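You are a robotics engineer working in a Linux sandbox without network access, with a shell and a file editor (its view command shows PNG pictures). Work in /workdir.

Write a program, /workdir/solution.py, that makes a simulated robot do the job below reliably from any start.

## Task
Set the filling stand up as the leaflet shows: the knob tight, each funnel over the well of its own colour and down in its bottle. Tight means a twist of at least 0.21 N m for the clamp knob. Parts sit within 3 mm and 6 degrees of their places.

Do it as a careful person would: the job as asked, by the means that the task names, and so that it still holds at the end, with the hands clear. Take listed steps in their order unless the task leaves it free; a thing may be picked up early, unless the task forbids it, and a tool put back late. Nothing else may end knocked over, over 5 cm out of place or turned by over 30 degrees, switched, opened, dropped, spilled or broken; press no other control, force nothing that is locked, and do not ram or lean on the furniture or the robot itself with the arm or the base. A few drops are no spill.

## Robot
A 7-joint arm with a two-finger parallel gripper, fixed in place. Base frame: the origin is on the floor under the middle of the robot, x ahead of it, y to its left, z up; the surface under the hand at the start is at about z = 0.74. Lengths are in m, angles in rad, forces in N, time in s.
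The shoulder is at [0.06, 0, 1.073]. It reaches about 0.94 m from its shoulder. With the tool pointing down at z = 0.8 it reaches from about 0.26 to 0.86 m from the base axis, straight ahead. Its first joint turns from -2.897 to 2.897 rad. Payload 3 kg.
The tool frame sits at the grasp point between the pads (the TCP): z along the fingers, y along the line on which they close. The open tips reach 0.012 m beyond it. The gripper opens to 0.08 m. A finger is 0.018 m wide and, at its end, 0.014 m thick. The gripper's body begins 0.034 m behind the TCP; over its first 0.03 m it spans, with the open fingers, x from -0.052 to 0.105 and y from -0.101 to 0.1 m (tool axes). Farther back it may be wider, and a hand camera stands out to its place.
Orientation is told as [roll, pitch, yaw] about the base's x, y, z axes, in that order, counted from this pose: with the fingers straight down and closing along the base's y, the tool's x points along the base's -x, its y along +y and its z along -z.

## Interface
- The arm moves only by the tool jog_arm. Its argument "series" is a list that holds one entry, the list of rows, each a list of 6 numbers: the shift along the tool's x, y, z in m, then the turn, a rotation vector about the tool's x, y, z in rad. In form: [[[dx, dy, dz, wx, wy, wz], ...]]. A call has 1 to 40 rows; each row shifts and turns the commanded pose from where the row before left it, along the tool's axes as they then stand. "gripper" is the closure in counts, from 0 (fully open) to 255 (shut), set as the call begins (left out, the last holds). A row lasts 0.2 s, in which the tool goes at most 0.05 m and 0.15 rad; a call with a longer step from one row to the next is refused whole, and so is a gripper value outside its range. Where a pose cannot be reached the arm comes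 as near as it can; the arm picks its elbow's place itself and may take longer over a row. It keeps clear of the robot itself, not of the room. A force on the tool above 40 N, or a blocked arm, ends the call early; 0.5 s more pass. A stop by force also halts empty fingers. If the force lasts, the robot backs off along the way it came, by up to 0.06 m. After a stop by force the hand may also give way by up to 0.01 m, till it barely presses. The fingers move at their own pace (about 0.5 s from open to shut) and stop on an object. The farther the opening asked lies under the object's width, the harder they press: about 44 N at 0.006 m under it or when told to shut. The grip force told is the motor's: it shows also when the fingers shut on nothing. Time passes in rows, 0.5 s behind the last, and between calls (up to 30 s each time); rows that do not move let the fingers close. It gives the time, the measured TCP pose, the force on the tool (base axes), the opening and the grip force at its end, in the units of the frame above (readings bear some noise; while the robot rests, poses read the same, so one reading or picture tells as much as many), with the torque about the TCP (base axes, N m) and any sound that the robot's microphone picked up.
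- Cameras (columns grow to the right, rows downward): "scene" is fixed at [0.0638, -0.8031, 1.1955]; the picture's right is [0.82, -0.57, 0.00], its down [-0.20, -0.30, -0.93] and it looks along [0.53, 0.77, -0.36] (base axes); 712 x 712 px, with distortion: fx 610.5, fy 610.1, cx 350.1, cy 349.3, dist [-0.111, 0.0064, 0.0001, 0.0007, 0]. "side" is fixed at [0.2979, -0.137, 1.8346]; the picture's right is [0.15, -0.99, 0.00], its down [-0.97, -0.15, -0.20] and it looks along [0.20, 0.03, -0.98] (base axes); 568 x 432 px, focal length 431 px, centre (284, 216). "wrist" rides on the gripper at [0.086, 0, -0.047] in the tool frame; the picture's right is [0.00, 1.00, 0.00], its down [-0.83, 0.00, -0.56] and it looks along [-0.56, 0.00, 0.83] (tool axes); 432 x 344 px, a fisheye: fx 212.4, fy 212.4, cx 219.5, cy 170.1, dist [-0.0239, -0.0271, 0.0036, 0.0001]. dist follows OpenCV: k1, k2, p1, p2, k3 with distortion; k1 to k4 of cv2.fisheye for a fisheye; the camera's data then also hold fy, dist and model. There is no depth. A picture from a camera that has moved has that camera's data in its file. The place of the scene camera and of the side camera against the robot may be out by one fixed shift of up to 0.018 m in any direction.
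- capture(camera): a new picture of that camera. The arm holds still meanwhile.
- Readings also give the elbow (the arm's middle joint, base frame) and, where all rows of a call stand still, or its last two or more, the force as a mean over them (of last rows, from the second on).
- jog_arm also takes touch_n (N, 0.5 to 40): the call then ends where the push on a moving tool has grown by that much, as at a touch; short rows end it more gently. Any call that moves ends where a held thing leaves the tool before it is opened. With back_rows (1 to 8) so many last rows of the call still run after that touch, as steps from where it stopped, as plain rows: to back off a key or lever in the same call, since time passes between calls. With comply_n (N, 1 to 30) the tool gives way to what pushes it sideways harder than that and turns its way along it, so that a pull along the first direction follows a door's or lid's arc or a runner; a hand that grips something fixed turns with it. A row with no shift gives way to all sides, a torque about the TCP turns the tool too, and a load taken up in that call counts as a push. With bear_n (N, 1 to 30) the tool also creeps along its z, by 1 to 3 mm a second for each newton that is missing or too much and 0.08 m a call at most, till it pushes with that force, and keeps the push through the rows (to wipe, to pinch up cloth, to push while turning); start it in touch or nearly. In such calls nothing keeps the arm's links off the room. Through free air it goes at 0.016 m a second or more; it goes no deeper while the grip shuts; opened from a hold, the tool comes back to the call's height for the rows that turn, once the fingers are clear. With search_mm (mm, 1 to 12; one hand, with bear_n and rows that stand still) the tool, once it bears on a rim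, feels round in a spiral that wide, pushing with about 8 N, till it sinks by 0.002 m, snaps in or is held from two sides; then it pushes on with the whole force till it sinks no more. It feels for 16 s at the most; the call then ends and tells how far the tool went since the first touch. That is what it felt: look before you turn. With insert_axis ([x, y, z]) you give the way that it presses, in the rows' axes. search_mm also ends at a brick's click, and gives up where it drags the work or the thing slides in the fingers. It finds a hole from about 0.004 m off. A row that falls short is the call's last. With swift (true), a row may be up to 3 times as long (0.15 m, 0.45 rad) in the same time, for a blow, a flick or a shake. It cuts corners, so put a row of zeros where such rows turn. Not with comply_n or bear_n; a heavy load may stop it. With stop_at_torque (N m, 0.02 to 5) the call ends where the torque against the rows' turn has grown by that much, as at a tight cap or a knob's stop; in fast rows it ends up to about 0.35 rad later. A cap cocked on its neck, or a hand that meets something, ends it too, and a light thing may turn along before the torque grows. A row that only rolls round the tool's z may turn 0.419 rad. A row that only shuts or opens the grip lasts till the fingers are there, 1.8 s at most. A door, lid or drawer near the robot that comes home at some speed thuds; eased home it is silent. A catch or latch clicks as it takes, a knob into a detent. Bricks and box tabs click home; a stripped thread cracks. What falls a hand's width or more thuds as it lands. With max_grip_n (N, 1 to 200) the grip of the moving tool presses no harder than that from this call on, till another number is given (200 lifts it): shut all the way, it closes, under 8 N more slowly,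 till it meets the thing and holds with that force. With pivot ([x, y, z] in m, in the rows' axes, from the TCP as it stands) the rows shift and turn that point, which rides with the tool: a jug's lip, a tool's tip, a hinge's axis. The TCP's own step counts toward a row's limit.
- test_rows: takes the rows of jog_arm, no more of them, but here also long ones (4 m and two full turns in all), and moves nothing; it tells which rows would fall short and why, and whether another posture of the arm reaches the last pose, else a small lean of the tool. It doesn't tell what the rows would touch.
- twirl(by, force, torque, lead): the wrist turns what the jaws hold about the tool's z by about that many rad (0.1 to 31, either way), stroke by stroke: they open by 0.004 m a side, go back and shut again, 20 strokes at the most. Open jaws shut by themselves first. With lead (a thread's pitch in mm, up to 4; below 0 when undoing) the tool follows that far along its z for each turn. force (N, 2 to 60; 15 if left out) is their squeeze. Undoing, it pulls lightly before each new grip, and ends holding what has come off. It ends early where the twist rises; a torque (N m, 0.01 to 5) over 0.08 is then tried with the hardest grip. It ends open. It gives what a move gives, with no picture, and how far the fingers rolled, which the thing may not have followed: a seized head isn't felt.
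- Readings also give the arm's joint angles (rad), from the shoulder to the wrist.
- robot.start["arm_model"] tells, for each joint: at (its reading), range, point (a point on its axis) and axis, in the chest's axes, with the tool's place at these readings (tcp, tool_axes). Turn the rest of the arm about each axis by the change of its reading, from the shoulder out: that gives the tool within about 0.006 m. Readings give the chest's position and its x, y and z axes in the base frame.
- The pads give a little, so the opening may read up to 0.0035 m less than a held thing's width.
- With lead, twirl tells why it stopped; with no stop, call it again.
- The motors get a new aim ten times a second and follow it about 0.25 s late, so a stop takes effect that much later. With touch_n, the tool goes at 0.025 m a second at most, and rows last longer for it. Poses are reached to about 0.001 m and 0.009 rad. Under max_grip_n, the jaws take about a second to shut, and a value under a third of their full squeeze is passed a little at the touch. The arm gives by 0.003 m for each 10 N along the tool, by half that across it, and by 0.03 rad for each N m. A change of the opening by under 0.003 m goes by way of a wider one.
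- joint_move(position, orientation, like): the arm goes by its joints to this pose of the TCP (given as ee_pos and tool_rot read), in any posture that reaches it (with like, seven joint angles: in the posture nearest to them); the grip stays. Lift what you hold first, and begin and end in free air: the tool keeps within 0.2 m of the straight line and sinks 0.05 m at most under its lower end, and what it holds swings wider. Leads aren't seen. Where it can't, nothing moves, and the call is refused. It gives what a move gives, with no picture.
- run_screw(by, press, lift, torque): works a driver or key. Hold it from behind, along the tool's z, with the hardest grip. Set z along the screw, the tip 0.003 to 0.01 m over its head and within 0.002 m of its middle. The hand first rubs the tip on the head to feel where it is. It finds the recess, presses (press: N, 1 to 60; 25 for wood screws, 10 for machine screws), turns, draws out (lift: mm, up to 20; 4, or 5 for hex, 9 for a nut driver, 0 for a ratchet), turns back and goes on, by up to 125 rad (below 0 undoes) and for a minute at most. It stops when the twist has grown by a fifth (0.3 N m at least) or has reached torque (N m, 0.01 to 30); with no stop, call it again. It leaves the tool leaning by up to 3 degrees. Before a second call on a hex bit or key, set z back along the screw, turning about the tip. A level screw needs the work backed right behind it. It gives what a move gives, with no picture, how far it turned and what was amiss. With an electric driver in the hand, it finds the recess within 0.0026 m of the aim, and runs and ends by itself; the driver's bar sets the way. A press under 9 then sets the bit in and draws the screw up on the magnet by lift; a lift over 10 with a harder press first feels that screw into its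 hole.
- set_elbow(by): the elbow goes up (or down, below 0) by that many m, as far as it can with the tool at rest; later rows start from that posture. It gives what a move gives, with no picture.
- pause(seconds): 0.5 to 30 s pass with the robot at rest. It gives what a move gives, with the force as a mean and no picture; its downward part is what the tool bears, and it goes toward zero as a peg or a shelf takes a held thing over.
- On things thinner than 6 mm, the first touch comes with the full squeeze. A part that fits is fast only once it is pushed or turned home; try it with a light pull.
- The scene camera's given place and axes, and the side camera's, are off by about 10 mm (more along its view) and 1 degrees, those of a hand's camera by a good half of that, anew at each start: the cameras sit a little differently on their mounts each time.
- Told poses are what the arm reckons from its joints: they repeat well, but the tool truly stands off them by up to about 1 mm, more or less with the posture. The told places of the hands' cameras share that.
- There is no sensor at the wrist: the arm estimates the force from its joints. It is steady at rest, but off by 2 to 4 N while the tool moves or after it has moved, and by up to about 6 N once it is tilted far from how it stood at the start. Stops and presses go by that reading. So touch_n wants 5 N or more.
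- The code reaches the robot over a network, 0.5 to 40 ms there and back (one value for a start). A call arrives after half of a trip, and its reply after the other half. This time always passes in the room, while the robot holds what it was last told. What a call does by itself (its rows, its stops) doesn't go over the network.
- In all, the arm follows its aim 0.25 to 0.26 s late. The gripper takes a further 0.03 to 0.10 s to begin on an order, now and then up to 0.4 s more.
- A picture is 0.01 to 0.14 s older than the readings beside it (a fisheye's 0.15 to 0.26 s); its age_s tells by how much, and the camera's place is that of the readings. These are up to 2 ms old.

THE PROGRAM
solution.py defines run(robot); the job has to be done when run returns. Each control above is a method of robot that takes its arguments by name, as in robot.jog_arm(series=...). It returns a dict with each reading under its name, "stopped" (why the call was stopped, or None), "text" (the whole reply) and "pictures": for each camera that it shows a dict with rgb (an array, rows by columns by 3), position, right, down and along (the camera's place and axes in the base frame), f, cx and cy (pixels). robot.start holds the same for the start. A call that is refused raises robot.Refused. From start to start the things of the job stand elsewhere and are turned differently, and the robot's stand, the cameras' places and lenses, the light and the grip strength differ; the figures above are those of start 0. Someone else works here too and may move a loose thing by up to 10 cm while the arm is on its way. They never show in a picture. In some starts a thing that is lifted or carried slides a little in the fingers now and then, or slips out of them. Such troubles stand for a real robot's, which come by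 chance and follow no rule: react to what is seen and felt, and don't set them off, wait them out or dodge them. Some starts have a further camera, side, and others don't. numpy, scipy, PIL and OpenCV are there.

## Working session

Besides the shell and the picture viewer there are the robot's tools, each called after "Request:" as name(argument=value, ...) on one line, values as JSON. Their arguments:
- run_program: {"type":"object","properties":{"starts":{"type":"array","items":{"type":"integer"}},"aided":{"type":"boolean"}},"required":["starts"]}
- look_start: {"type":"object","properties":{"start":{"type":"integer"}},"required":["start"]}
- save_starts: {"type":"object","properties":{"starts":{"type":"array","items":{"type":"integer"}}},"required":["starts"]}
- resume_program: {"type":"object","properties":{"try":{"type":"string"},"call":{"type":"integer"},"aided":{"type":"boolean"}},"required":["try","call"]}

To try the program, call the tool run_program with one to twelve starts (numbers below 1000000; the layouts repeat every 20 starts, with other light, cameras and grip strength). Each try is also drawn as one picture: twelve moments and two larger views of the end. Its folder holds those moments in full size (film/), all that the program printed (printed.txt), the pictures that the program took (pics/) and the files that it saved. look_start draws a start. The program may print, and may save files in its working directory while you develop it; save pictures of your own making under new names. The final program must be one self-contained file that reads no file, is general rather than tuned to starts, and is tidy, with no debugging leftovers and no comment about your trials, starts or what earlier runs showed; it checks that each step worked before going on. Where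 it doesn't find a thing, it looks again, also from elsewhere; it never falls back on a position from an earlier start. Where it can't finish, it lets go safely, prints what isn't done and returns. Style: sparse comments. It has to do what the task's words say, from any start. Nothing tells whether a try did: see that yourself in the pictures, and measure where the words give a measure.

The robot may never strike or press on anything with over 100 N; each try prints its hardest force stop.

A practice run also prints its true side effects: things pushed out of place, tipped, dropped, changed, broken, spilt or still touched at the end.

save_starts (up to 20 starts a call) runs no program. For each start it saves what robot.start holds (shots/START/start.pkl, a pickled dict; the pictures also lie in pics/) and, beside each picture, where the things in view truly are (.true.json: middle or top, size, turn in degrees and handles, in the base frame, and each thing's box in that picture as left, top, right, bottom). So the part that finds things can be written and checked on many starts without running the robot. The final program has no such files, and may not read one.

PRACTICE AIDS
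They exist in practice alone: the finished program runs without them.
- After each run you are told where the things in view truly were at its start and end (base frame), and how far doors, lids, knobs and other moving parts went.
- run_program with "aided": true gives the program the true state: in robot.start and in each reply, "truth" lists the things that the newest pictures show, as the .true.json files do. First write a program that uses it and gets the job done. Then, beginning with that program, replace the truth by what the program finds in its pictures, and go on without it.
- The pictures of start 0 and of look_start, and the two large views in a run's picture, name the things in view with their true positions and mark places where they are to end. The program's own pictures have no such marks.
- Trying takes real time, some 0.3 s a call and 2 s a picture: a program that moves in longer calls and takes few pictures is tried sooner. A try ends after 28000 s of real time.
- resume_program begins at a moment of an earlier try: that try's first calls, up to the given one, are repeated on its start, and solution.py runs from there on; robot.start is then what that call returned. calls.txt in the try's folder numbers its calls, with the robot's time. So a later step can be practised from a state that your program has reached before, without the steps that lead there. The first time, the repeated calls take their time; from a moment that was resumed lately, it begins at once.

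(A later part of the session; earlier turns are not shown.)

```bash
cd /workdir && cat src/m_job.py src/l_look.py
```

```text
# For each part: its foot's height over the stand's once it is set in, and how far above that it can first catch.
SEATS = {"bottle": (PLATE, 0.018), "bridge": (0.187, 0.024), "knob": (0.2047, 0.0065),
         "funnel": (0.143, 0.0545), "cup": (0.2052, 0.021)}
KNOB_HOME, PITCH, TIGHT = 0.197, 1.0, 0.28
GLASS_GRIP, GRIP, HARD_GRIP = 19, 30, 34


class Job(Lookout):
    def __init__(self, robot):
        super().__init__(robot)
        self.stance, self.shied, self.done = None, None, []

    def withdraw(self):
        """Leaves the place of the last pick or release the way that the hand came."""
        if self.stance is not None and self.stance.entered:
            risen, self.stance.entered = self.arm.pose[2, 3] - self.stance.tool[2, 3], False
            stops = [shifted(self.stance.tool, s) for s in self.stance.way if s[2] > risen]
            if stops and not self.arm.slide(*stops, step=0.005, touch_n=20):
                raise Mishap("the hand caught on something on its way out")

    def approach(self, part, stance, views):
        """Brings the open fingers round the part, correcting by sight on the way."""
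        arm, others, (lift, away) = self.arm, self.others(part, 0.12), stance.way
        self.travel(stance.q)
        arm.open(stance.opening)
        self.stance, stance.entered = stance, True
        ways = leeway(part, 0.001, 0.01 * (part.pose[2, 2] < 0.9999 or part.name == "bridge"))
        for shifts in ([lift + 0.25 * (away - lift)], [lift, 0 * lift]):
            views = views[-3:] + [self.look()]
            canvases = [v.fresh() for v in views]
            body = refine(part, canvases, ways, others, (1.5, 1.0, 0.8))
            newest = support(body, canvases[-1:], others)
            note("approach", body, newest, shown(body, canvases[-1:], others), gap(body.pose, part.pose))
            if newest < 0.4 * body.score and (self.shied is None or norm(self.shied - part.middle) > 0.005):
                self.shied = part.middle
                raise Mishap(f"the {part.name} seems to have moved")
            part.pose, stance.tool = body.pose, body.pose @ stance.grasp
            if not arm.slide(*(shifted(stance.tool, s) for s in shifts), step=0.005, touch_n=9):
                raise Mishap(f"the hand met something on its way to the {part.name}")

    def pick(self, part, stance, views):
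        arm = self.arm
        self.approach(part, stance, views)
        note("at grasp", (arm.pose[:3, 3] - stance.tool[:3, 3]) * 1000, gap(arm.pose, stance.tool))
        arm.shut(GLASS_GRIP if part.shape.clear else GRIP)
        note("width", arm.opening)
        if not -0.007 < arm.opening - stance.width < 0.003:
            raise Mishap(f"the fingers missed the {part.name}")
        grip = centred(part, inv(arm.pose) @ part.pose)
        if not arm.slide(shifted(stance.tool, stance.way[0]), step=0.004, touch_n=12):
            raise Mishap(f"the {part.name} didn't come up")
        self.held, self.grip, self.felt = part, grip, None
        self.withdraw()

    def hover(self, goal):
        """Carries the part to above the goal, and sees how it then sits in the fingers."""
        stances = self.planner.placing(self.held, goal, inv(self.grip), self.stance.width)
        if not stances and np.less(gap(inv(self.grip), self.stance.grasp), (0.005, 0.1)).all():
            stances = self.planner.placing(self.held, goal, self.stance.grasp, self.stance.width)
        if not stances:
            raise Mishap(f"the {self.held.name} can't be placed as it is held")
        self.stance = min(stances, key=lambda s: s.cost + 0.03 * norm(s.q - self.arm.q))
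        self.travel(self.stance.q)
        self.stance.entered = True
        return self.look_held()

    def look_held(self, proof=0.05):
        view = self.look()
        self.fit_held(view, proof)
        return view

    def aim(self, pose):
        """Sets the stance's tool pose so that the part, as it is now held, gets to the pose."""
        now = self.stance.tool @ self.grip
        turn = turn_between(now[:3, 2], pose[:3, 2]) @ now[:3, :3]
        if self.held.name == "bridge":
            turn = max((pose[:3, :3] @ rot_z(a) for a in (0, np.pi)), key=lambda R: np.trace(R.T @ turn))
        self.stance.tool = frame(turn, pose[:3, 3]) @ inv(self.grip)
        return self.stance.tool

    def let_go(self):
        self.stance.tool = self.arm.pose
        self.held.pose, self.held = self.arm.pose @ self.grip, None
        self.arm.open(self.stance.opening)
        self.withdraw()

    def put_down(self, goal):
        self.hover(goal)
        tool = self.aim(self.stance.pose)
        self.arm.slide(shifted(tool, self.stance.way[0]), touch_n=9)
        self.arm.slide(shifted(tool, -0.02 * UP), step=0.0015, touch_n=6)
        note("put down", self.held.at(self.arm.pose @ self.grip), self.arm.state["stopped"])
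        self.let_go()

    def goal(self, part, seat):
        return Goal(self.stand.pose @ seat, SEATS[part.name][1] + 0.045, [self.stand, *self.fitted])

    def insert(self, part, seat):
        arm, entry = self.arm, SEATS[part.name][1]
        goal = self.goal(part, seat)
        if not self.fit_stand([self.hover(goal)], 0.002):
            self.stance.entered = False
            self.locate_stand()
            self.hover(self.goal(part, seat))

        def short():
            return arm.pose[2, 3] - self.stance.tool[2, 3]

        for proof, width in ((0.05, 4), (-0.03, 5), (0.02, 8)):
            arm.slide(shifted(self.aim(self.stand.pose @ seat), (entry + 0.014) * UP), step=0.005, touch_n=9)
            self.fit_stand([self.look_held(proof)], 0.001)
            tool = self.aim(self.stand.pose @ seat)
            arm.slide(shifted(tool, (entry + 0.01) * UP), step=0.002, touch_n=9)
            note("over", part.at(arm.pose @ self.grip), (arm.pose[:3, 3] - tool[:3, 3]) * 1000)
            touched = not arm.slide(shifted(tool, -0.012 * UP), step=0.002, touch_n=7)
            note("down", short(), arm.state["wrist_force"], arm.state["stopped"])
            slack = 0.011 if part.name == "bottle" else 0.003
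            for _ in range(2):
                if touched and slack < short() < (0.015 if part.name == "funnel" else entry + 0.01):
                    arm.jog([arm.STILL] * 3, bear_n=8, search_mm=width, insert_axis=(-arm.pose[2, :3]).tolist())
                    note("search", short(), arm.state["stopped"])
            if touched and short() < slack:
                self.let_go()
                self.felt, part.pose = part, self.stand.pose @ seat
                return
        raise Mishap(f"the {part.name} doesn't go in")

    def carry(self, part, seats, views):
        """Takes the part to one of the seats or, where that is out of the hand's range, to a better place."""
        goals = [self.goal(part, seat) for seat in seats]
        cost, stance, goal = self.planner.transfer(part, part.pose, goals)
        if cost > 3:
            cost, stance, goal = min((cost - 1, stance, goal), self.planner.staging(part, goals), key=lambda p: p[0])
        if stance is None:
            raise Lost(f"the {part.name} can't be grasped")
        note("plan", cost, goal.rise, np.degrees(np.arccos(-stance.tool[2, 2].clip(-1, 1))), stance.grasp[:3, 3] * 1000)
        self.pick(part, stance, views)
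        self.look_held()
        if goal in goals:
            self.insert(part, seats[goals.index(goal)])
        else:
            self.put_down(goal)

    def recover(self):
        """Gets the hand clear, and empty."""
        part = self.held
        dropped = part is not None and self.arm.opening < 0.005
        if dropped:
            self.held = None
            part.pose = shifted(resting(part.shape, 0), np.r_[(self.arm.pose @ self.grip)[:2, 3], TABLE_LEVEL])
        if dropped or self.held is None and self.stance is not None and self.stance.entered:
            self.arm.open(self.stance.opening)
        self.withdraw()
        if self.held is not None:
            for grasp in (inv(self.grip), self.stance.grasp):
                rest = self.planner.rest_for(part, grasp, self.stance.width)
                if rest is not None:
                    self.grip = inv(grasp)
                    return self.put_down(rest)
            raise Lost(f"there is no place for the {part.name}")

    def sits(self, part, seat):
        off = inv(self.stand.pose @ seat) @ part.pose
        lowest = KNOB_HOME - seat[2, 3] if part.name == "knob" else 0
        slack = 0.008 if part.shape.clear else 0.003
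        note("sits", part.name, off[:3, 3] * 1000, np.degrees(np.arccos(off[2, 2].clip(-1, 1)))) if norm(off[:3, 3]) < 0.04 else None
        return norm(off[:2, 3]) < 0.004 and lowest - slack - 0.001 < off[2, 3] < slack and off[2, 2] > np.cos(0.12 if lowest else 0.07)

    def install(self, part, seats):
        """Gets the part into one of the seats, sees that it is there, and tells which."""
        for _ in range(12):
            try:
                self.recover()
                views = self.locate(part)
                seat = next((s for s in seats if self.sits(part, s)), None)
                if seat is None:
                    self.carry(part, seats, views)
                    continue
                if part.name == "knob":
                    self.tighten(part)
                if part.shape.clear:
                    part.pose = shifted(part.pose, UP * ((self.stand.pose @ seat)[2, 3] - part.pose[2, 3]))
                self.fitted.append(part)
                return seat
            except Mishap as why:
                print(f"Trying again: {why}")
        raise Lost(f"the {part.name} isn't in place")

    def wind(self):
        """Turns the knob on till the pads ride over its corners, and tells the twist that it bore."""
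        arm, idle, twists, narrowest = self.arm, [], [], np.inf
        arm.open(0.05)
        for _ in range(6):
            arm.do("pause", seconds=0.5)
            idle.append(arm.state["torque"][2])
        arm.shut(HARD_GRIP)
        while len(twists) < 4 or len(twists) < 30 and arm.opening < narrowest + 0.001 and np.mean(twists[-3:]) < 3 * TIGHT:
            narrowest = min(narrowest, arm.opening)
            arm.jog([[0, 0, 0, 0, 0, 0.06]])
            twists.append(arm.state["torque"][2] - np.mean(idle))
            note("wind", twists[-1], arm.opening, arm.q[6])
        arm.open(0.05)
        return np.convolve(twists, np.ones(3) / 3, "valid").max()

    def tighten(self, knob):
        arm = self.arm
        top = (self.stand.pose[:3, 3] + knob.pose[:3, 3]) / 2 * [1, 1, 0] + UP * (knob.pose[2, 3] + 0.015)
        tools = frame(rot_z(np.radians(np.arange(0, 360, 10))) @ TOOL_DOWN, top)
        q, ok = self.planner.postures(shifted(tools, 0.05 * UP))
        k = np.argmin(np.where(ok, np.abs(q[:, 6] + 1.4), np.inf))
        self.travel(q[k])
        arm.open(0.05)
        self.stance = Stance(0, knob.pose, tools[k], [0.02 * UP, 0.06 * UP], q[k], 0.031, 0.05)
        self.stance.entered = True
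        if not arm.slide(tools[k], step=0.005, touch_n=9):
            raise Mishap("the hand met something on its way to the knob")
        arm.slide(tools[k])
        for _ in range(4):
            stopped = arm.do("twirl", by=31, force=15, torque=0.3, lead=PITCH)
            note("twirl", stopped, arm.state.get("fingers rolled"), arm.pose[2, 3], arm.q[6])
            if stopped:
                break
        home = self.stand.pose[2, 3] + KNOB_HOME
        arm.slide(shifted(tools[k], UP * (home + 0.014 - top[2])))
        twist = self.wind()
        self.withdraw()
        knob.pose = shifted(knob.pose, UP * (home - knob.pose[2, 3]))
        self.locate(knob)
        if twist < TIGHT or knob.pose[2, 3] > home + 0.0025:
            raise Mishap("the knob isn't tight yet")

    def step(self, name):
        seats = [frame(None, (x, 0, SEATS[name][0])) for x in ((-WELL_X, WELL_X) if WANTED[name] == 2 else (0,))]
        parts = sorted(self.scene.named(name), key=lambda b: round(b.pose[2, 2], 1))
        while len(parts) < len(seats):
            parts.append(Body(name, KINDS[name].shape, frame(None, -UP), 0.0, (name == "funnel") * (-parts[0].tint if parts else 1)))
            self.scene.bodies.append(parts[-1])
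        free = list(seats)
        for part in parts:
            taken = self.install(part, [seats[int(part.tint > 0)]] if name == "funnel" else free)
            free = [s for s in free if s is not taken]

    def give_up(self):
        """Puts down what the hand holds, at worst straight below, and takes the hand away."""
        arm = self.arm
        with contextlib.suppress(Mishap, Lost):
            self.recover()
        with contextlib.suppress(Mishap):
            if self.held is not None:
                arm.slide(shifted(arm.pose, UP * (TABLE_LEVEL - arm.pose[2, 3])), step=0.005, touch_n=7)
                arm.open()
            arm.slide(shifted(arm.pose, 0.06 * UP), touch_n=9)

    def run(self):
        for _ in range(3):
            with contextlib.suppress(Mishap):
                self.survey()
                break
        if self.stand is None:
            raise Lost("the stand wasn't found")
        for name in SEATS:
            self.step(name)
            self.done.append(name)


def run(robot):
    job = Job(robot)
    try:
        job.run()
    except (Mishap, Lost) as why:
        print(f"Stopped because {why}. Not done:", ", ".join(name for name in SEATS if name not in job.done))
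        job.give_up()


WANTED = {"stand": 1, "tube board": 1, "bridge": 1, "ring board": 1, "funnel": 2, "cup": 2, "knob": 1, "bottle": 2}
# Survey views: bearing from the workplace, reach, height, pitch and yaw of the hand.
SWEEPS = ([(a, 0.48, 1.10, 0.25, 0) for a in (-0.76, -0.38, 0, 0.38, 0.76)] +
          [(a, 0.69, 1.07, 0.2, 0) for a in (0.7, 0.35, 0, -0.35, -0.7)] +
          [(a, 0.66, 1.08, 0, 1.7) for a in (-0.6, -0.05)] + [(a, 0.66, 1.08, 0, -1.7) for a in (0.6, 0.05)],
          [(a, 0.73, 1.07, 0.15, 1.1) for a in (-1, -0.55, -0.1, 0.35)] +
          [(a, 0.73, 1.07, 0.15, -1.1) for a in (1, 0.55, 0.1, -0.35)] +
          [(a, 0.5, 1.07, 0.1, -2.2) for a in (-0.8, -0.25, 0.25, 0.8)])


def merged(base, riders):
    """The body together with the opaque ones of the riders."""
    pieces = list(base.shape.parts)
    for body in riders:
        for piece in map(copy.copy, () if body.shape.clear else body.shape.parts):
            piece.pose = inv(base.pose) @ body.pose @ piece.pose
            pieces.append(piece)
    return Body(base.name, Shape(*pieces), base.pose)


def on_table(body):
    return body.at(shifted(body.pose, UP * (TABLE_LEVEL - body.pose[2, 3])))


def centred(part, grip):
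    """The part's pose in the tool's frame, once the pads have squared it up between them."""
    nearest = np.array([0, 0, np.clip(inv(grip)[2, 3], 0, part.shape.hi[2])])
    pivot = apply(grip, nearest[None])[0]
    a = grip[:3, 1] if part.name == "bridge" else grip[:3, 2]
    b = np.array([0, np.sign(a[1]), 0]) if abs(a[1]) > 0.7 else unit(a * [1, 0, 1])
    return nudge(grip, pivot, np.r_[0, -pivot[1], 0, rotvec(turn_between(a, b))])


def slid(part, canvases, proof):
    """The held part's pose in the tool's frame, if each picture favours another than the supposed one by `proof`."""
    part, y = Body(part.name, HELD_BOTTLE if part.shape.clear else part.shape, part.pose), np.array([0, 1.0, 0])
    ways = np.vstack([freedom((0.001, 0.0002, 0.001)), 0.012 * np.r_[np.cross(y, part.middle), y]])
    kept = search(part, canvases, 0.4 * ways, tries=80, rounds=2)
    fits = [fit(part, canvases, wide * ways, tries=300, rounds=5) for wide in (1.5, 5)]
    if max(b.score for b in fits) < KINDS[part.name].sure + 0.1:
        swung = [part.at(frame(rot(a * y)) @ part.pose) for a in (-0.8, -0.6, -0.4, -0.2, 0.2, 0.4, 0.6, 0.8)]
        fits += [fit(b, canvases, 5 * ways, tries=300, rounds=5) for b in swung]
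    body = max(fits, key=lambda b: b.score - (5 if part.shape.clear else 15) * min(norm(b.middle - part.middle), 0.016))
    gain = min(support(body, [v]) - support(kept, [v]) for v in canvases)
    note("held", part.name, support(kept, canvases), body.score, gain, (body.middle - part.middle) * 1000, gap(body.pose, part.pose))
    return centred(part, body.pose) if gain > proof + 0.03 * part.shape.clear and body.score > KINDS[part.name].sure else None


class Lookout:
    """Knows where things are, and moves the camera to keep that knowledge fresh."""

    def __init__(self, robot):
        self.arm, self.scene, self.planner, self.stand = Arm(robot), None, None, None
        self.held, self.grip, self.felt, self.fitted = None, None, None, []
        scene = View(robot.start["pictures"]["scene"])
        aim = scene.on_level(scene.c, TABLE_LEVEL + 0.11) - self.arm.kin.shoulder
        self.bearing = np.arctan2(aim[1], aim[0])

    def load(self):
        hand = hand_balls(self.arm.opening)
        return hand if self.held is None else np.vstack([hand, part_balls(self.held.shape, self.grip)])

    def travel(self, q):
        route = self.planner.route(self.arm.q, q, self.load(), [self.held])
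        if route is None:
            raise Mishap("no free way")
        for posture in route:
            self.arm.swing(posture)

    def look(self):
        view = self.arm.look()
        if self.held is not None:
            self.held.pose = self.arm.pose @ self.grip
            view.hand = merged(view.hand, [self.held])
        return view

    def others(self, body, distance=np.inf):
        return [b for b in self.scene.near(body, distance) if b is not self.held]

    def sweep(self, stations):
        views, planner = [], self.planner or Planner(self.arm.kin, None)
        for bearing, reach, height, pitch, yaw in stations:
            turn = rot_z(self.bearing + bearing)
            tool = frame(turn @ rot([0, pitch, 0]) @ rot_z(yaw) @ TOOL_DOWN,
                         self.arm.kin.shoulder * [1, 1, 0] + turn @ [reach, 0, height])
            q, ok = planner.postures(tool[None])
            if ok[0] and (self.planner is None or self.planner.gap(q, self.load(), [self.held])[0] > 0.02):
                (self.arm.swing if self.planner is None else self.travel)(q[0])
                views.append(self.look())
        return views

    def survey(self):
        self.arm.slide(shifted(self.arm.pose, UP * max(0.01, 1.1 - self.arm.pose[2, 3])), gripper=0)
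        views = []
        for stations in SWEEPS:
            views += self.sweep(stations)
            if self.scene is None:
                self.furnish(views)
            if self.stand is None and self.scene is not None and self.gather(views, ["stand"]):
                self.stand = self.scene.named("stand")[0]
                self.tune([(on_table(self.stand), views)])
            if self.stand is not None and self.gather(views, WANTED):
                break
        if self.stand is None:
            raise Mishap("the stand wasn't found")
        note("survey", *self.scene.bodies[2:])
        before, close = on_table(self.stand), self.locate_stand()
        self.tune([(before, views), (on_table(self.stand), close)])

    def furnish(self, views):
        """Calibrates the camera, and sets the scene up with the leaflet and the table."""
        self.arm.mount, cloud = calibrate(views)
        for v in views:
            v.remount(self.arm.mount)
        leaflet = find_leaflet(cloud)
        if leaflet is not None:
            leaflet = fit(leaflet, views, freedom((0.015, 0.002, 0), (0, 0, 0.005), leaflet.pose[:3, :3]))
            table = find_table(Finder(views, [leaflet]).canvases, leaflet)
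            self.scene = Scene(table, self.arm.kin.shoulder)
            self.scene.bodies += [leaflet, Body("prop", PROP, leaflet.pose)]
            self.planner = Planner(self.arm.kin, self.scene)

    def tune(self, sightings):
        self.arm.mount = trim(self.arm.mount, sightings)
        self.stand.pose = sightings[-1][0].pose
        note("mount", self.arm.mount[:3, 3] * 1000, self.stand)

    def gather(self, views, names):
        """Adds the things of these kinds that the scene still lacks; true if then none is missing."""
        finder = Finder(views, self.others(self.scene.table), self.scene.table)
        for name in names:
            lacking = WANTED[name] - len(self.scene.named(name))
            if lacking:
                self.scene.bodies += finder.find(name, spread_over(self.scene.table, 0.094, 0.1), lacking)
        return all(len(self.scene.named(name)) == WANTED[name] for name in names)

    def inspect(self, body, distance, count):
        camera = self.arm.told_camera @ self.arm.mount
        views = []
        for q in self.planner.outlooks(body, distance, count, camera, self.arm.q, self.load(), [self.held]):
            self.travel(q)
            views.append(self.look())
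        return views

    def move(self, body, pose):
        for rider in self.fitted if body is self.stand else ():
            rider.pose = pose @ np.linalg.solve(body.pose, rider.pose)
        body.pose = pose

    def find_again(self, body, views, distance):
        """Finds a thing that is no longer at its place, within that distance of it."""
        centres = spread_over(self.scene.table, 0.094, 0.08)
        centres = centres[norm(centres[:, :2] - body.middle[:2]) < distance]
        known = [b for b in self.others(body) if body is not self.stand or b not in self.fitted]
        finder = Finder(views, known, self.scene.table)
        found = [b for b in finder.find(body.name, centres, 1 + bool(body.tint)) if b.tint * body.tint >= 0]
        note("find again", body.name, distance, *found)
        if found:
            self.move(body, found[0].pose)
        return bool(found)

    def hunt(self, body):
        """Yields each time that the thing may be where the scene has it, searching ever wider in between."""
        if body.score:
            yield
            below = body.at(frame(None, np.r_[body.middle[:2], TABLE_LEVEL] - body.shape.middle * [1, 1, 0]))
            if self.find_again(body, self.inspect(below, 0.33, 4), 0.22):
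                yield
        views = []
        for stations in SWEEPS:
            views += self.sweep(stations)
            if self.find_again(body, views, np.inf):
                yield

    def recheck(self, target, views):
        """Follows up the things around the target that these views should show, but don't."""
        for body in self.others(target, 0.2):
            if body.name in KINDS and body not in self.fitted and not (body is self.stand and self.fit_stand(views, 0.002)):
                near, others = facing(views, body.middle, 3), self.others(body, 0.15)
                if near and shown(body, near, others) > 0.6:
                    score = refine(body, near, leeway(body, 0.002, 0.02), others, (2.5, 1.5, 1.0)).score
                    note("recheck", body.name, score) if score < KINDS[body.name].least else None
                    if score < 0.55 * KINDS[body.name].least:
                        self.find_again(body, views, 0.18)

    def confirm(self, part, views):
        """Fits the part in close views; false if it isn't there."""
        best = Finder(views, table=self.scene.table).pin(part, self.others(part, 0.12))
        note("confirm", best, gap(best.pose, part.pose))
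        felt = part is self.felt and norm(best.middle - part.middle) < 0.008
        if best.score < KINDS[part.name].sure * (0.4 if felt else 1) or best.tint * part.tint < 0:
            return False
        part.pose, part.score = best.pose, best.score
        return True

    def locate(self, part):
        """Pins the part down in close views, and gives those."""
        for _ in self.hunt(part):
            views = self.inspect(part, 0.19 + 0.3 * part.shape.reach, 3)
            if views:
                self.recheck(part, views)
                if self.confirm(part, views):
                    return views
        raise Lost(f"the {part.name} wasn't found")

    def fit_stand(self, views, shift):
        """Fits the stand in the views; false if they don't show it at its place."""
        others = [b for b in self.others(self.stand, 0.1) if b not in self.fitted]
        body = merged(self.stand, self.fitted)
        if shown(body, views, others) < 0.2:
            return False
        body = fit(body, views, freedom((shift, shift, 0.0003), (0, 0, 6 * shift)), others, tries=160, rounds=3)
        note("stand", body, gap(body.pose, self.stand.pose))
        if body.score > KINDS["stand"].least:
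            self.move(self.stand, body.pose)
        return body.score > KINDS["stand"].least

    def locate_stand(self):
        for _ in self.hunt(self.stand):
            views = self.inspect(self.stand, 0.28, 3)
            if self.fit_stand(views, 0.003):
                return views
        raise Lost("the stand wasn't found")

    def in_hand(self, view):
        """The picture in the tool's frame, without the edges of the things behind the held part."""
        canvas = view.fresh(self.arm.hand())
        for body in self.others(self.held, 0.25):
            canvas.wipe(body, [self.held])
        canvas.pose = self.arm.told_camera @ self.arm.mount
        canvas.eye, canvas.hand = canvas.pose[:3, 3], canvas.hand.at(np.eye(4))
        return canvas

    def fit_held(self, view, proof):
        """Follows a part that has slid or swung between the pads, if a second picture bears that out."""
        arm, canvases = self.arm, [self.in_hand(view)]
        if slid(self.held.at(self.grip), canvases, proof) is None:
            return
        tool = arm.pose
        arm.slide(shifted(tool, 0.025 * UP), touch_n=9)
        canvases.append(self.in_hand(self.look()))
        arm.slide(tool, touch_n=9)
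        grip = slid(self.held.at(self.grip), canvases, proof)
        if grip is not None:
            # Glass doesn't show how far it has slid along its axis; that is left to touch.
            along = (inv(grip) - inv(self.grip))[2, 3] * self.held.shape.clear
            self.grip = grip @ frame(None, along * UP)
        self.held.pose = arm.pose @ self.grip
```

```bash
cd /workdir && cat src/a_base.py src/j_plan.py src/k_arm.py
```

```text
import contextlib
import copy

import cv2
import numpy as np
from scipy import ndimage
from scipy.spatial.transform import Rotation

UP = np.array([0.0, 0.0, 1.0])
TOOL_DOWN = np.diag([-1.0, 1.0, -1.0])
TABLE_LEVEL = 0.74


def norm(v):
    return np.linalg.norm(v, axis=-1)


def unit(v):
    v = np.asarray(v, float)
    return v / np.maximum(norm(v), 1e-12)[..., None]


def rot(vec):
    return Rotation.from_rotvec(vec).as_matrix()


def rotvec(R):
    return Rotation.from_matrix(R).as_rotvec()


def rot_z(a):
    return rot(np.multiply.outer(a, UP))


def wrap(a, period=2 * np.pi):
    return (a + period / 2) % period - period / 2


def frame(R=None, p=(0, 0, 0)):
    R = np.eye(3) if R is None else np.asarray(R, float)
    p = np.asarray(p, float)
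    T = np.zeros(np.broadcast_shapes(R.shape[:-2], p.shape[:-1]) + (4, 4))
    T[..., :3, :3], T[..., :3, 3], T[..., 3, 3] = R, p, 1
    return T


def inv(T):
    Rt = np.swapaxes(T[..., :3, :3], -1, -2)
    return frame(Rt, -(Rt @ T[..., :3, 3:])[..., 0])


def apply(T, P):
    return P @ np.swapaxes(T[..., :3, :3], -1, -2) + T[..., None, :3, 3]


def shifted(T, d):
    T = T.copy()
    T[..., :3, 3] += d
    return T


def turn_between(a, b):
    axis = np.cross(a, b)
    if norm(axis) < 1e-9:
        return np.eye(3)
    return rot(unit(axis) * np.arctan2(norm(axis), np.dot(a, b)))


def axis_frame(axis, p):
    return frame(turn_between(UP, unit(axis)), p)


def blend(A, B, s):
    s = np.asarray(s, float)
    w = rotvec(A[:3, :3].T @ B[:3, :3])
    return frame(A[:3, :3] @ rot(np.multiply.outer(s, w)), A[:3, 3] + np.multiply.outer(s, B[:3, 3] - A[:3, 3]))


def gap(A, B):
    return norm(A[:3, 3] - B[:3, 3]), norm(rotvec(A[:3, :3].T @ B[:3, :3]))


class Kinematics:
    def __init__(self, start):
        m = start["arm_model"]
        chest = frame(np.array(start["chest axes"]).T, start["chest position"])
        self.q0 = np.array(m["at"])
        self.lo, self.hi = np.array(m["range"]).T
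        self.point = apply(chest, np.array(m["point"]))
        self.axis = unit(np.array(m["axis"]) @ chest[:3, :3].T)
        self.tool = chest @ frame(rot(rotvec(np.array(m["tool_axes"]).T)), m["tcp"])
        self.skew = np.array([np.cross(a, np.eye(3)).T for a in self.axis])
        self.shoulder = self.point[0]

    def chain(self, q):
        d = np.asarray(q) - self.q0
        T, out = np.eye(4), []
        for i, K in enumerate(self.skew):
            s, c = np.sin(d[..., i, None, None]), np.cos(d[..., i, None, None])
            R = np.eye(3) + s * K + (1 - c) * (K @ K)
            T = T @ frame(R, self.point[i] - R @ self.point[i])
            out.append(T)
        return out

    def fk(self, q):
        return self.chain(q)[-1] @ self.tool

    def jacobian(self, q):
        chain = self.chain(q)
        T = chain[-1] @ self.tool
        cols = []
        for C, p, a in zip(chain, self.point, self.axis):
            w = C[..., :3, :3] @ a
            arm = T[..., :3, 3] - C[..., :3, :3] @ p - C[..., :3, 3]
            cols.append(np.concatenate([np.cross(w, arm), 0.25 * w], -1))
        return T, np.stack(cols, -1)

    def ik(self, T, q, margin=0.05, steps=40):
        q = np.array(np.broadcast_to(q, (len(T), 7)))
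        lo, hi = self.lo + margin, self.hi - margin
        live, ok = np.arange(len(T)), np.zeros(len(T), bool)
        for _ in range(steps):
            now, J = self.jacobian(q[live])
            w = rotvec(T[live, :3, :3] @ np.swapaxes(now[:, :3, :3], 1, 2))
            e = np.concatenate([T[live, :3, 3] - now[:, :3, 3], 0.25 * w], 1)
            done = norm(e) < 3e-4
            ok[live[done]] = True
            live, J, e = live[~done], J[~done], e[~done]
            if not len(live):
                break
            damp = (1e-4 + 0.05 * norm(e) ** 2)[:, None, None] * np.eye(6)
            for _ in range(2):
                Jt = np.swapaxes(J, 1, 2)
                dq = (Jt @ np.linalg.solve(J @ Jt + damp, e[..., None]))[..., 0]
                stuck = ((q[live] <= lo) & (dq < 0)) | ((q[live] >= hi) & (dq > 0))
                J = J * ~stuck[:, None]
            dq /= np.maximum(1, np.abs(dq).max(1) / 0.5)[:, None]
            q[live] = np.clip(q[live] + dq, lo, hi)
        return q, ok


def grasps_across(width, lo, hi, leans, floor=-99, ceiling=999, balance=None, slide=0, final=True):
    """Many grasps across the stretch from lo to hi of a part's axis (mm, degrees); the pads keep
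    between floor and ceiling. Gives their tool poses in the part's frame, widths, flaws and `final`."""
    rng, n = np.random.default_rng(0), 16000
    plain = np.meshgrid(np.arange(-135, 136, 15), np.arange(0, 360, 15), np.linspace(lo - 5, hi + 5, 11), [0], [0])
    wild = (rng.uniform(-150, 150, n), rng.uniform(0, 360, n), rng.uniform(lo - 9, hi + 9, n),
            rng.uniform(-8, 8, n), rng.uniform(-slide, slide, n))
    lean, turn, h, x, along = (np.r_[a.ravel(), b] for a, b in zip(plain, wild))
    c, s = np.cos(np.radians(lean)), np.sin(np.radians(lean))
    t = np.linspace(lo, hi, hi - lo + 1)[:, None] - h
    u, w = x * c + t * s, x * s - t * c
    overlap = ((np.abs(u) <= 6) & (w >= -6) & (w <= 9)).sum(0)
    below, above = np.where(c > 0, 12, -9) * c + 9 * np.abs(s), np.where(c > 0, 9, -12) * c + 9 * np.abs(s)
    k = (overlap > 3) & (h - below > floor) & (h + above < ceiling) & (np.abs(lean) >= leans[0]) & (np.abs(lean) <= leans[1])
    flaw = np.maximum(1 - overlap / 10, 0) + 0.04 * np.abs(x) + 0.008 * np.abs(along)
    flaw += 0.003 * np.abs(h - (lo + hi) / 2) if balance is None else 0.015 * np.abs(h - balance)
    tools = frame(rot_z(np.radians(np.round(turn / 180) * 180 if slide else turn))) @ \
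        frame(rot(np.outer(np.radians(lean), [0, 1, 0])) @ TOOL_DOWN, np.c_[x + along, 0 * x, h] / 1000)
    return tools[k], np.full(k.sum(), width / 1000), flaw[k], np.full(k.sum(), final)


def grasps_along(lo, hi, radius):
    """Makeshift grasps that pinch a rim along the part's axis, between the heights lo and hi (mm)."""
    turn, flip = (a.ravel() for a in np.meshgrid(np.radians(np.arange(0, 360, 5)), [0, np.pi]))
    inward = frame([[0, 0, -1], [-1, 0, 0], [0, 1, 0]], np.array([radius, 0, (lo + hi) / 2]) / 1000)
    tools = frame(rot_z(turn)) @ inward @ frame(rot_z(flip))
    return tools, np.full(len(tools), (hi - lo) / 1000), np.ones(len(tools)), np.zeros(len(tools), bool)


GRASPS = {name: [np.concatenate(column) for column in zip(*bands)] for name, bands in {
    "bottle": [grasps_across(26, 129, 154, (0, 100), floor=128),
               grasps_across(49, 6, 106, (40, 140), balance=70, final=False)],
    "bridge": [grasps_across(52, 0, 10, (0, 50), slide=50)],
    "knob": [grasps_across(31, 6, 18, (0, 110), floor=0), grasps_across(31, 6, 18, (110, 150), final=False)],
    "funnel": [grasps_across(58, 54, 80, (0, 150)),
               grasps_across(11, 2, 28, (40, 150), ceiling=30, balance=55, final=False), grasps_along(54, 80, 32.5)],
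    "cup": [grasps_across(54.6, 21, 33, (0, 150), floor=21.5),
            grasps_across(49.6, 6, 19, (110, 150), ceiling=18.5, final=False)]}.items()}
RESTS = {"bottle": (0, SIDE), "bridge": (0,), "knob": (0,), "funnel": (1.27,), "cup": (0, 1.35)}


def lean_cost(tools):
    lean = np.arccos(np.clip(-tools[..., 2, 2], -1, 1))
    return np.where(lean < 1.7, 0.3 * lean + 0.4 * lean ** 2, np.inf)


def squared(part, pose, heading):
    """The same pose of a turned part, with its x axis in the upright plane through its axis."""
    if part.name == "bridge":
        return pose
    axis = pose[:3, 2]
    y = unit(np.cross(axis, rot_z(heading)[:, 0] if abs(axis[2]) > 0.999 else UP))
    return frame(np.c_[np.cross(y, axis), y, axis], pose[:3, 3])


def novel(stance, tried, angle, height):
    """Notes the stance's grasp among those tried, unless one of them is alike in lean and in height."""
    G = stance.grasp
    mark = np.array([np.arctan2(G[2, 0], -G[2, 2]) / angle, G[2, 3] / height])
    if any(norm(mark - m) < 1 for m in tried):
        return False
    tried.append(mark)
    return True


class Stance:
    """The tool at a part that lies at `pose`, the shifts by which it leaves, and the posture at their end."""

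    def __init__(self, cost, pose, tool, way, q, width, opening):
        self.cost, self.pose, self.tool, self.way, self.q = cost, pose, tool, way, q
        self.width, self.opening, self.grasp, self.entered = width, opening, inv(pose) @ tool, False


class Goal:
    """Where a part is to go: down into a seat from `rise` over it, or just onto the table."""

    def __init__(self, pose, rise=None, fixture=()):
        self.pose, self.rise, self.fixture = pose, rise, fixture


class Planner:
    def __init__(self, kin, scene):
        self.kin, self.scene = kin, scene
        p, a = kin.point, kin.axis
        wrist = np.array([(0, -0.005), (0, 0.04), (0, 0.08), (-0.06, 0.08), (-0.11, 0.06), (-0.16, 0.025)])
        self.links = [(3, np.array([p[3], p[4] - 0.34 * a[4], p[4] - 0.27 * a[4], p[4] - 0.2 * a[4]]), 0.065),
                      (4, p[4] + wrist @ a[4:6], 0.054),
                      (5, kin.tool[:3, 3] - np.outer([0.2, 0.24], kin.tool[:3, 2]), 0.05)]

    def heading(self, P):
        return np.arctan2(P[..., 1] - self.kin.shoulder[1], P[..., 0] - self.kin.shoulder[0])

    def postures(self, tools, swivel=0.0):
        q = np.tile([0, 0.3, 0, 1.9, 0, 0.9, 0.0], (len(tools), 1))
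        q[:, 0], q[:, 2] = self.heading(tools[:, :3, 3] - 0.2 * tools[:, :3, 2]) - 0.6 * swivel, swivel
        R = np.swapaxes(self.kin.fk(q)[:, :3, :3], 1, 2) @ tools[:, :3, :3]
        middle = (self.kin.lo[6] + self.kin.hi[6]) / 2
        q[:, 6] = middle + wrap(np.arctan2(R[:, 1, 0] - R[:, 0, 1], R[:, 0, 0] + R[:, 1, 1]) - middle)
        return self.kin.ik(tools, q, margin=0.1)

    @staticmethod
    def stretch(elbow):
        return np.where(elbow > 0.58, 2 * np.maximum(1.15 - elbow, 0) ** 2, np.inf)

    def least_stretch(self, tools):
        """The stretch of the arm for these tool poses at best, from the lengths of its links alone."""
        d = tools[:, :3, 3] - 0.207 * tools[:, :3, 2] - self.kin.shoulder
        axial = (d * tools[:, :3, 2]).sum(1)
        far = np.hypot(axial, np.sqrt(np.maximum((d * d).sum(1) - axial ** 2, 0)) - 0.088)
        return self.stretch(0.467 + 2 * np.arccos(np.minimum(far / 0.7194, 1)))

    def strain(self, q):
        room = np.minimum(q - self.kin.lo, self.kin.hi - q)
        return 6 * (np.maximum(0.4 - room, 0) ** 2).sum(-1) + self.stretch(q[..., 3])

    def link_gap(self, q, skip=()):
        chain = self.kin.chain(q)
        P = np.concatenate([apply(chain[k], points) for k, points, _ in self.links], -2)
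        radii = np.concatenate([np.full(len(points), r) for _, points, r in self.links])
        return self.scene.clearance(P, radii, skip)

    def gap(self, q, load, skip=()):
        return np.minimum(self.link_gap(q, skip), self.scene.gap(self.kin.fk(q), load, skip))

    def hand_gap(self, part, pose, tools, openings):
        """The hand's room towards the part itself, and towards everything else."""
        hand = hand_balls(openings)
        P = apply(tools, hand[..., :3])
        return (part.at(pose).sdf(P) - hand[..., 3]).min(-1), self.scene.clearance(P, hand[..., 3], [part], 0.015)

    def openings(self, part, pose, tools, widths):
        """How far the fingers can open at each tool pose, and a price for tight quarters."""
        cost, opening = np.full(len(tools), np.inf), np.zeros(len(tools))
        k = np.flatnonzero(self.scene.gap(tools, PALM[PALM[:, 3] > 0.013], [part], 0.002) > 0.0015)
        for spare, price in ((0.009, 0.5), (0.014, 0.2), (0.022, 0)):
            k = k[np.minimum(*self.hand_gap(part, pose, tools[k], widths[k] + spare)) > 0.0015]
            room, raised = (self.hand_gap(part, pose, shifted(tools[k], z * UP), widths[k] + spare)[1] for z in (0, 0.012))
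            tight = price + 1.6 * (1 - raised / 0.015) ** 2 + 150 * np.maximum(0.004 - room, 0)
            opening[k] = np.where(tight < cost[k], widths[k] + spare, opening[k])
            cost[k] = np.minimum(cost[k], tight)
        k = np.flatnonzero(cost < np.inf)
        cost[k[self.hand_gap(part, pose, tools[k], widths[k])[0] < -0.0012]] = np.inf
        return cost, opening

    def stances(self, part, goal, tools, widths, prior):
        """The usable ones of the tool poses at the part, were it at the goal, with the cheapest first."""
        cost, opening = self.openings(part, goal.pose, tools, widths)
        cost += prior
        k = np.argsort(cost)[:np.isfinite(cost).sum()]
        k = np.r_[k[:30], k[30::len(k) // 30 + 1]]
        back = unit(UP - tools[:, :3, 2] + 1e-6)
        ways = np.stack([0 * back + 0.02 * UP, 0.02 * UP + 0.08 * back if goal.rise is None else 0 * back + goal.rise * UP], 1)
        stops = [0 * back] + [ways[:, 0] + s * (ways[:, 1] - ways[:, 0]) for s in np.linspace(0, 1, 6)]
        load, skip = part_balls(part.shape, goal.pose), [part, *goal.fixture]
        sunk = min(0.002, self.scene.gap(np.eye(4), load, skip) - 0.001)
        for shifts in stops[1:]:
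            k = k[np.minimum(*self.hand_gap(part, goal.pose, shifted(tools[k], shifts[k]), opening[k])) > 0.0015]
            k = k[self.scene.gap(frame(None, shifts[k]), load, skip, 0.01) > sunk]
        found = []
        for swivels in ((0,), (-1.3, -0.7, 0.7, 1.3)):
            i, swivel = np.repeat(k, len(swivels)), np.tile(swivels, len(k))
            q, ok = self.postures(tools[i], swivel)
            extra = np.zeros(len(i))
            for shifts in stops[::2]:
                i, q, extra, swivel = i[ok], q[ok], extra[ok], swivel[ok]
                q, ok = self.kin.ik(shifted(tools[i], shifts[i]), q, margin=0.08, steps=15)
                room = self.link_gap(q, [part])
                extra = np.maximum(extra, self.strain(q) + np.maximum(1 - room / 0.04, 0) + 0.3 * np.abs(swivel))
                ok &= (room > 0.01) & (extra < np.inf)
            found += [Stance(cost[j] + e, goal.pose, tools[j], ways[j], posture, widths[j], opening[j])
                      for j, posture, e in zip(i[ok], q[ok], extra[ok])]
            if not len(k) or any(s.cost < cost[k].min() + 0.5 for s in found):
                break
        return sorted(found, key=lambda s: s.cost)

    def placing(self, part, goal, grasp, width):
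        """The stances for bringing the part to the goal in this grasp, turned any way that makes no odds."""
        turns = frame(rot_z(np.radians(np.arange(0, 360, 180 if part.name == "bridge" else 10))))
        tools = squared(part, goal.pose, self.heading(goal.pose[:3, 3])) @ turns @ grasp
        tools = tools[np.isfinite(lean_cost(tools) + self.least_stretch(tools))]
        return self.stances(part, goal, tools, np.full(len(tools), width), lean_cost(tools))

    def picks(self, part, pose, final, effort):
        """Yields a least cost and stances for taking the part up, batch by batch, the likeliest first."""
        grasps, widths, flaws, finals = GRASPS[part.name]
        tools = squared(part, pose, self.heading(pose[:3, 3])) @ grasps
        prior = flaws + lean_cost(tools)
        rank = prior + self.least_stretch(tools) + (np.where(finals, lean_cost(grasps), np.inf) if final else 0)
        rank[apply(tools, hand_balls(0.03)[::7, :3])[..., 2].min(1) < self.scene.level + 0.002] = np.inf
        for k in np.split(np.argsort(rank)[:np.isfinite(rank).sum()], [120, 500, 1400, 3000, 5500, 9000])[:effort]:
            if len(k):
                yield rank[k[0]], self.stances(part, Goal(pose), tools[k], widths[k], prior[k])

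    def transfer(self, part, pose, goals, effort=7):
        """The cheapest way to one of the goals: (cost, stance for the pick, goal)."""
        best, tried = (np.inf, None, None), []
        for least, stances in self.picks(part, pose, True, effort):
            for pick in stances:
                if pick.cost + 0.15 < best[0] and len(tried) < 4 * effort and novel(pick, tried, 0.2, 0.004):
                    for goal in goals:
                        place = self.placing(part, goal, pick.grasp, pick.width)
                        if place and pick.cost + place[0].cost < best[0]:
                            best = (pick.cost + place[0].cost, pick, goal)
            if best[0] < least + 0.7:
                break
        return best

    def free_spots(self, part, count):
        """Roomy places on the table within easy reach."""
        P = spread_over(self.scene.table, 0.02, 0.11)
        room = np.min([b.sdf(P + 0.01 * UP) - 0.06 * (b.name == "stand") for b in self.scene.bodies if b is not part], 0)
        far = norm(P[:, :2] - self.kin.shoulder[:2])
        score, spots = np.minimum(room, 0.15) - 0.4 * np.abs(far - 0.55) - 0.04 * norm(P - part.middle), []
        for k in np.argsort(-score):
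            if room[k] > part.shape.reach and len(spots) < count and all(norm(P[k] - s) > 0.1 for s in spots):
                spots.append(P[k])
        return spots

    def rests(self, part):
        """Goals on free table, in the ways in which the part can lie, and in empty holders."""
        rests = []
        for tilt in (SIDE, SIDE + 0.25) if part.pose[2, 2] < -0.5 else RESTS[part.name]:
            yaws = np.radians(np.arange(0, 360 if tilt else 180 if part.name == "bridge" else 1, 45))
            rests += [Goal(shifted(resting(part.shape, tilt, self.heading(p) + yaw), p + 0.002 * UP))
                      for p in self.free_spots(part, 2) for yaw in yaws]
        for board in self.scene.named("tube board") if part.name == "funnel" else ():
            for holder in board.shape.parts[1:]:
                pose = shifted(board.pose @ holder.pose, 0.01 * UP)
                if all(norm(f.pose[:2, 3] - pose[:2, 3]) > 0.05 for f in self.scene.named("funnel")):
                    rests.append(Goal(pose, 0.09, [board]))
        return rests

    def rest_for(self, part, grasp, width):
        """The handiest place to put the part down as it is held."""
        tilt = np.arccos(np.clip(part.pose[2, 2], -1, 1))
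        makeshifts = [Goal(shifted(resting(part.shape, tilt, self.heading(p) + yaw), p + 0.002 * UP))
                      for p in self.free_spots(part, 3) for yaw in (0, SIDE, np.pi, -SIDE)]
        for rests in (self.rests(part), makeshifts):
            costs = [min([s.cost for s in self.placing(part, rest, grasp, width)] + [np.inf]) for rest in rests]
            if min(costs + [np.inf]) < np.inf:
                return rests[np.argmin(costs)]
        return None

    def staging(self, part, goals):
        """The cheapest way to a free place on the table from which one of the goals can be reached."""
        best, tried, onward, rests = (np.inf, None, None), [], {}, self.rests(part)
        for least, stances in self.picks(part, part.pose, False, 7):
            for pick in stances:
                if pick.cost + 1.5 > best[0] or not novel(pick, tried, 0.25, 0.02):
                    continue
                ways = [(s.cost, rest) for rest in rests for s in self.placing(part, rest, pick.grasp, pick.width)[:1]]
                for cost, rest in sorted(ways, key=lambda w: w[0])[:6]:
                    if rest not in onward and pick.cost + cost + 0.5 < best[0]:
                        changed = abs(rest.pose[2, 2] - part.pose[2, 2]) > 0.5
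                        onward[rest] = min(self.transfer(part, rest.pose, goals, 2)[0], 8 - 2 * changed)
                    if pick.cost + cost + onward.get(rest, np.inf) < best[0]:
                        best = (pick.cost + cost + onward[rest], pick, rest)
            if best[0] < least + 2.5:
                break
        return best

    def route(self, start, goal, load, skip=()):
        """Postures to go by; the room kept around the arm widens away from both ends."""
        ends = np.array([start, goal])
        tips, gaps = self.kin.fk(ends), np.minimum(self.gap(ends, load, skip), 0.02) - 0.003
        inward = -rot_z(self.heading(tips[:, :3, 3]))[:, :, 0]
        raised = [ends] + [self.kin.ik(shifted(tips, h * UP + r * inward), ends, 0.1)[0]
                           for h, r in ((0.07, 0), (0.14, 0), (0.15, 0.06), (0.26, 0.12))]
        routes = [[start] + [a[0]] * (a is not ends) + [b[1]] * (b is not ends) + [goal] for a in raised for b in raised]
        vias = np.random.default_rng(0).normal(ends.mean(0) - [0, 0.6, 0, 0, 0, 0, 0], 0.4, (40, 7))
        detours = [[start, raised[i % 5][0], np.clip(via, self.kin.lo + 0.2, self.kin.hi - 0.2), raised[i % 5][1], goal]
                   for i, via in enumerate(vias)]
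        known = {}

        def clear(a, b, slope, most):
            key = a.tobytes() + b.tobytes()
            if key not in known:
                q = np.linspace(a, b, int(norm((b - a) * [1, 1, 0.7, 0.7, 0.4, 0.4, 0.2]) / 0.025) + 2)
                known[key] = self.gap(q, load, skip), norm(self.kin.fk(q)[:, None, :3, 3] - tips[:, :3, 3])
            room, away = known[key]
            return (room >= np.minimum((gaps + slope * away).min(1), most)).all()

        def cost(way):
            """Short ways are best; what is carried had better stay low and over the table."""
            length = (norm(np.diff(way, axis=0)) + 0.1).sum() + 2 * sum(q[1] < -0.7 for q in way)
            if len(load) == len(HAND):
                return length
            P = apply(inv(self.scene.table.pose), self.kin.fk(np.linspace(way[:-1], way[1:], 6))[..., :3, 3].reshape(-1, 3))
            return length + 10 * P[:, 2].max() + 20 * max(0.12 + (np.abs(P[:, :2]) - self.scene.table.shape.hi[:2]).max(), 0)

        first = (routes, 0.35, 0.07) if len(load) == len(HAND) else (routes, 0.22, 0.045)
        for options, slope, most in (first, (routes, 0.1, 0.03), (routes + detours, 0.05, 0.02), (routes + detours, 0.02, 0.008)):
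            for way in sorted(options, key=cost):
                if all(clear(a, b, slope, most) for a, b in zip(way, way[1:])):
                    return way[1:]
        return None

    def outlooks(self, body, distance, count, camera, q, load, skip=(), taken=()):
        """Postures from which the camera sees the body well, from different sides."""
        angles = np.stack(np.meshgrid([0, -0.35], np.radians(np.arange(0, 360, 30)), [0, 0.3], [1, 1.3]), -1).reshape(-1, 4)
        R = rot_z(self.heading(body.middle)) @ rot(np.outer(angles[:, 0], [0, 1, 0])) @ rot_z(angles[:, 1]) @ \
            rot(np.outer(angles[:, 2], [0, 1, 0])) @ TOOL_DOWN
        along = R @ camera[:3, 2]
        eyes = body.middle - distance * angles[:, 3:] * along
        tools = frame(R, eyes - R @ camera[:3, 3])
        postures, ok = self.postures(tools)
        cost = np.where(ok & (self.gap(postures, load, skip) > 0.03), self.strain(postures), np.inf)
        cost += 2 * (angles[:, 3] - 1) + 3 * np.maximum(along[:, 2] + 0.75, 0)
        P, others = apply(body.pose, body.shape.skin(body.shape.reach / 2.5)), self.scene.near(body, 0.1)
        for k in np.flatnonzero(cost < np.inf):
            hidden = [b.hides(eyes[k], P, -0.001) for b in others if b not in skip and not b.shape.clear]
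            cost[k] += 2 * np.any(hidden, 0).mean() if hidden else 0
        chosen, taken = [], list(taken)
        for _ in range(count):
            alike = sum(2.5 * np.exp(-(norm(along - d) / 0.55) ** 2) for d in taken)
            total = cost + alike + 0.15 * norm(postures - (chosen[-1] if chosen else q))
            k = np.argmin(total)
            if total[k] < np.inf:
                chosen.append(postures[k])
                taken.append(along[k])
        return chosen


class Mishap(Exception):
    """A step went wrong in a way that another try may mend."""


class Refusal(Mishap):
    """The robot wouldn't run a call."""


class Lost(Exception):
    """The job can't be finished."""


class Arm:
    STILL = [0.0] * 6

    def __init__(self, robot):
        self.robot, self.state, self.kin, self.mount = robot, robot.start, Kinematics(robot.start), np.eye(4)
        self.told_camera = inv(self.pose) @ View(robot.start["pictures"]["wrist"]).told
        self.span = None

    @property
    def pose(self):
        return frame(Rotation.from_euler("xyz", self.state["tool_rot"]).as_matrix() @ TOOL_DOWN, self.state["ee_pos"])

    @property
    def q(self):
        return np.array(self.state["joint angles"])

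    @property
    def opening(self):
        return self.state["gripper_width"]

    def do(self, control, **args):
        """Runs one control and tells why it was stopped, if it was; watches over the grip meanwhile."""
        try:
            self.state = getattr(self.robot, control)(**args)
        except self.robot.Refused as why:
            raise Refusal(f"{control} was refused: {why}") from why
        stopped = self.state["stopped"]
        if self.span and (self.opening < self.span - 0.0045 or "left the tool" in str(stopped)):
            self.span = None
            self.do("pause", seconds=1)
            self.span = self.opening
            raise Mishap("the part has slipped")
        return stopped

    def jog(self, rows, **args):
        return self.do("jog_arm", series=[rows], **args)

    def slide(self, *goals, step=0.02, **args):
        """Goes straight from goal to goal; true if it got to the last unhindered."""
        poses = [self.pose]
        for goal in goals:
            far, turn = gap(poses[-1], goal)
            poses += list(blend(poses[-1], goal, np.linspace(0, 1, int(max(far / step, turn / 0.08)) + 2)[1:]))
        steps = inv(np.array(poses[:-1])) @ poses[1:]
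        rows = np.c_[steps[:, :3, 3], rotvec(steps[:, :3, :3])].tolist()
        return not any(self.jog(rows[i:i + 40], **args) for i in range(0, len(rows), 40))

    def swing(self, goal):
        """Goes by the joints, in legs short enough to stay on the straight way between the postures."""
        start = self.q
        legs = int(np.max(np.abs(goal - start) / [0.7, 0.6, 0.7, 0.7, 1.0, 1.0, 2.0])) + 1
        for q in np.linspace(start, goal, legs + 1)[1:]:
            T = self.kin.fk(q)
            angles = Rotation.from_matrix(T[:3, :3] @ TOOL_DOWN).as_euler("xyz")
            try:
                self.do("joint_move", position=T[:3, 3].tolist(), orientation=angles.tolist(), like=q.tolist())
            except Refusal:
                self.slide(*self.kin.fk(np.linspace(self.q, q, 6)[1:]))
            if self.state["stopped"]:
                raise Mishap(f"a move was stopped ({self.state['stopped']})")

    def open(self, opening=0.08):
        self.span = None
        self.jog([self.STILL], gripper=int(255 * max(0.0, 1 - opening / 0.08)))

    def shut(self, force):
        """Closes gently till the pads touch, and only then squeezes."""
        before = np.inf
        while self.opening < before - 0.001:
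            before = self.opening
            self.jog([self.STILL], gripper=255, max_grip_n=6)
        self.jog([self.STILL], gripper=255, max_grip_n=force)
        self.span = self.opening

    def hand(self):
        return Body("hand", hand_shape(self.opening), self.pose)

    def look(self):
        self.do("pause", seconds=0.5)
        return Picture(self.robot.capture(camera="wrist")["pictures"]["wrist"], self.mount, self.hand())
```

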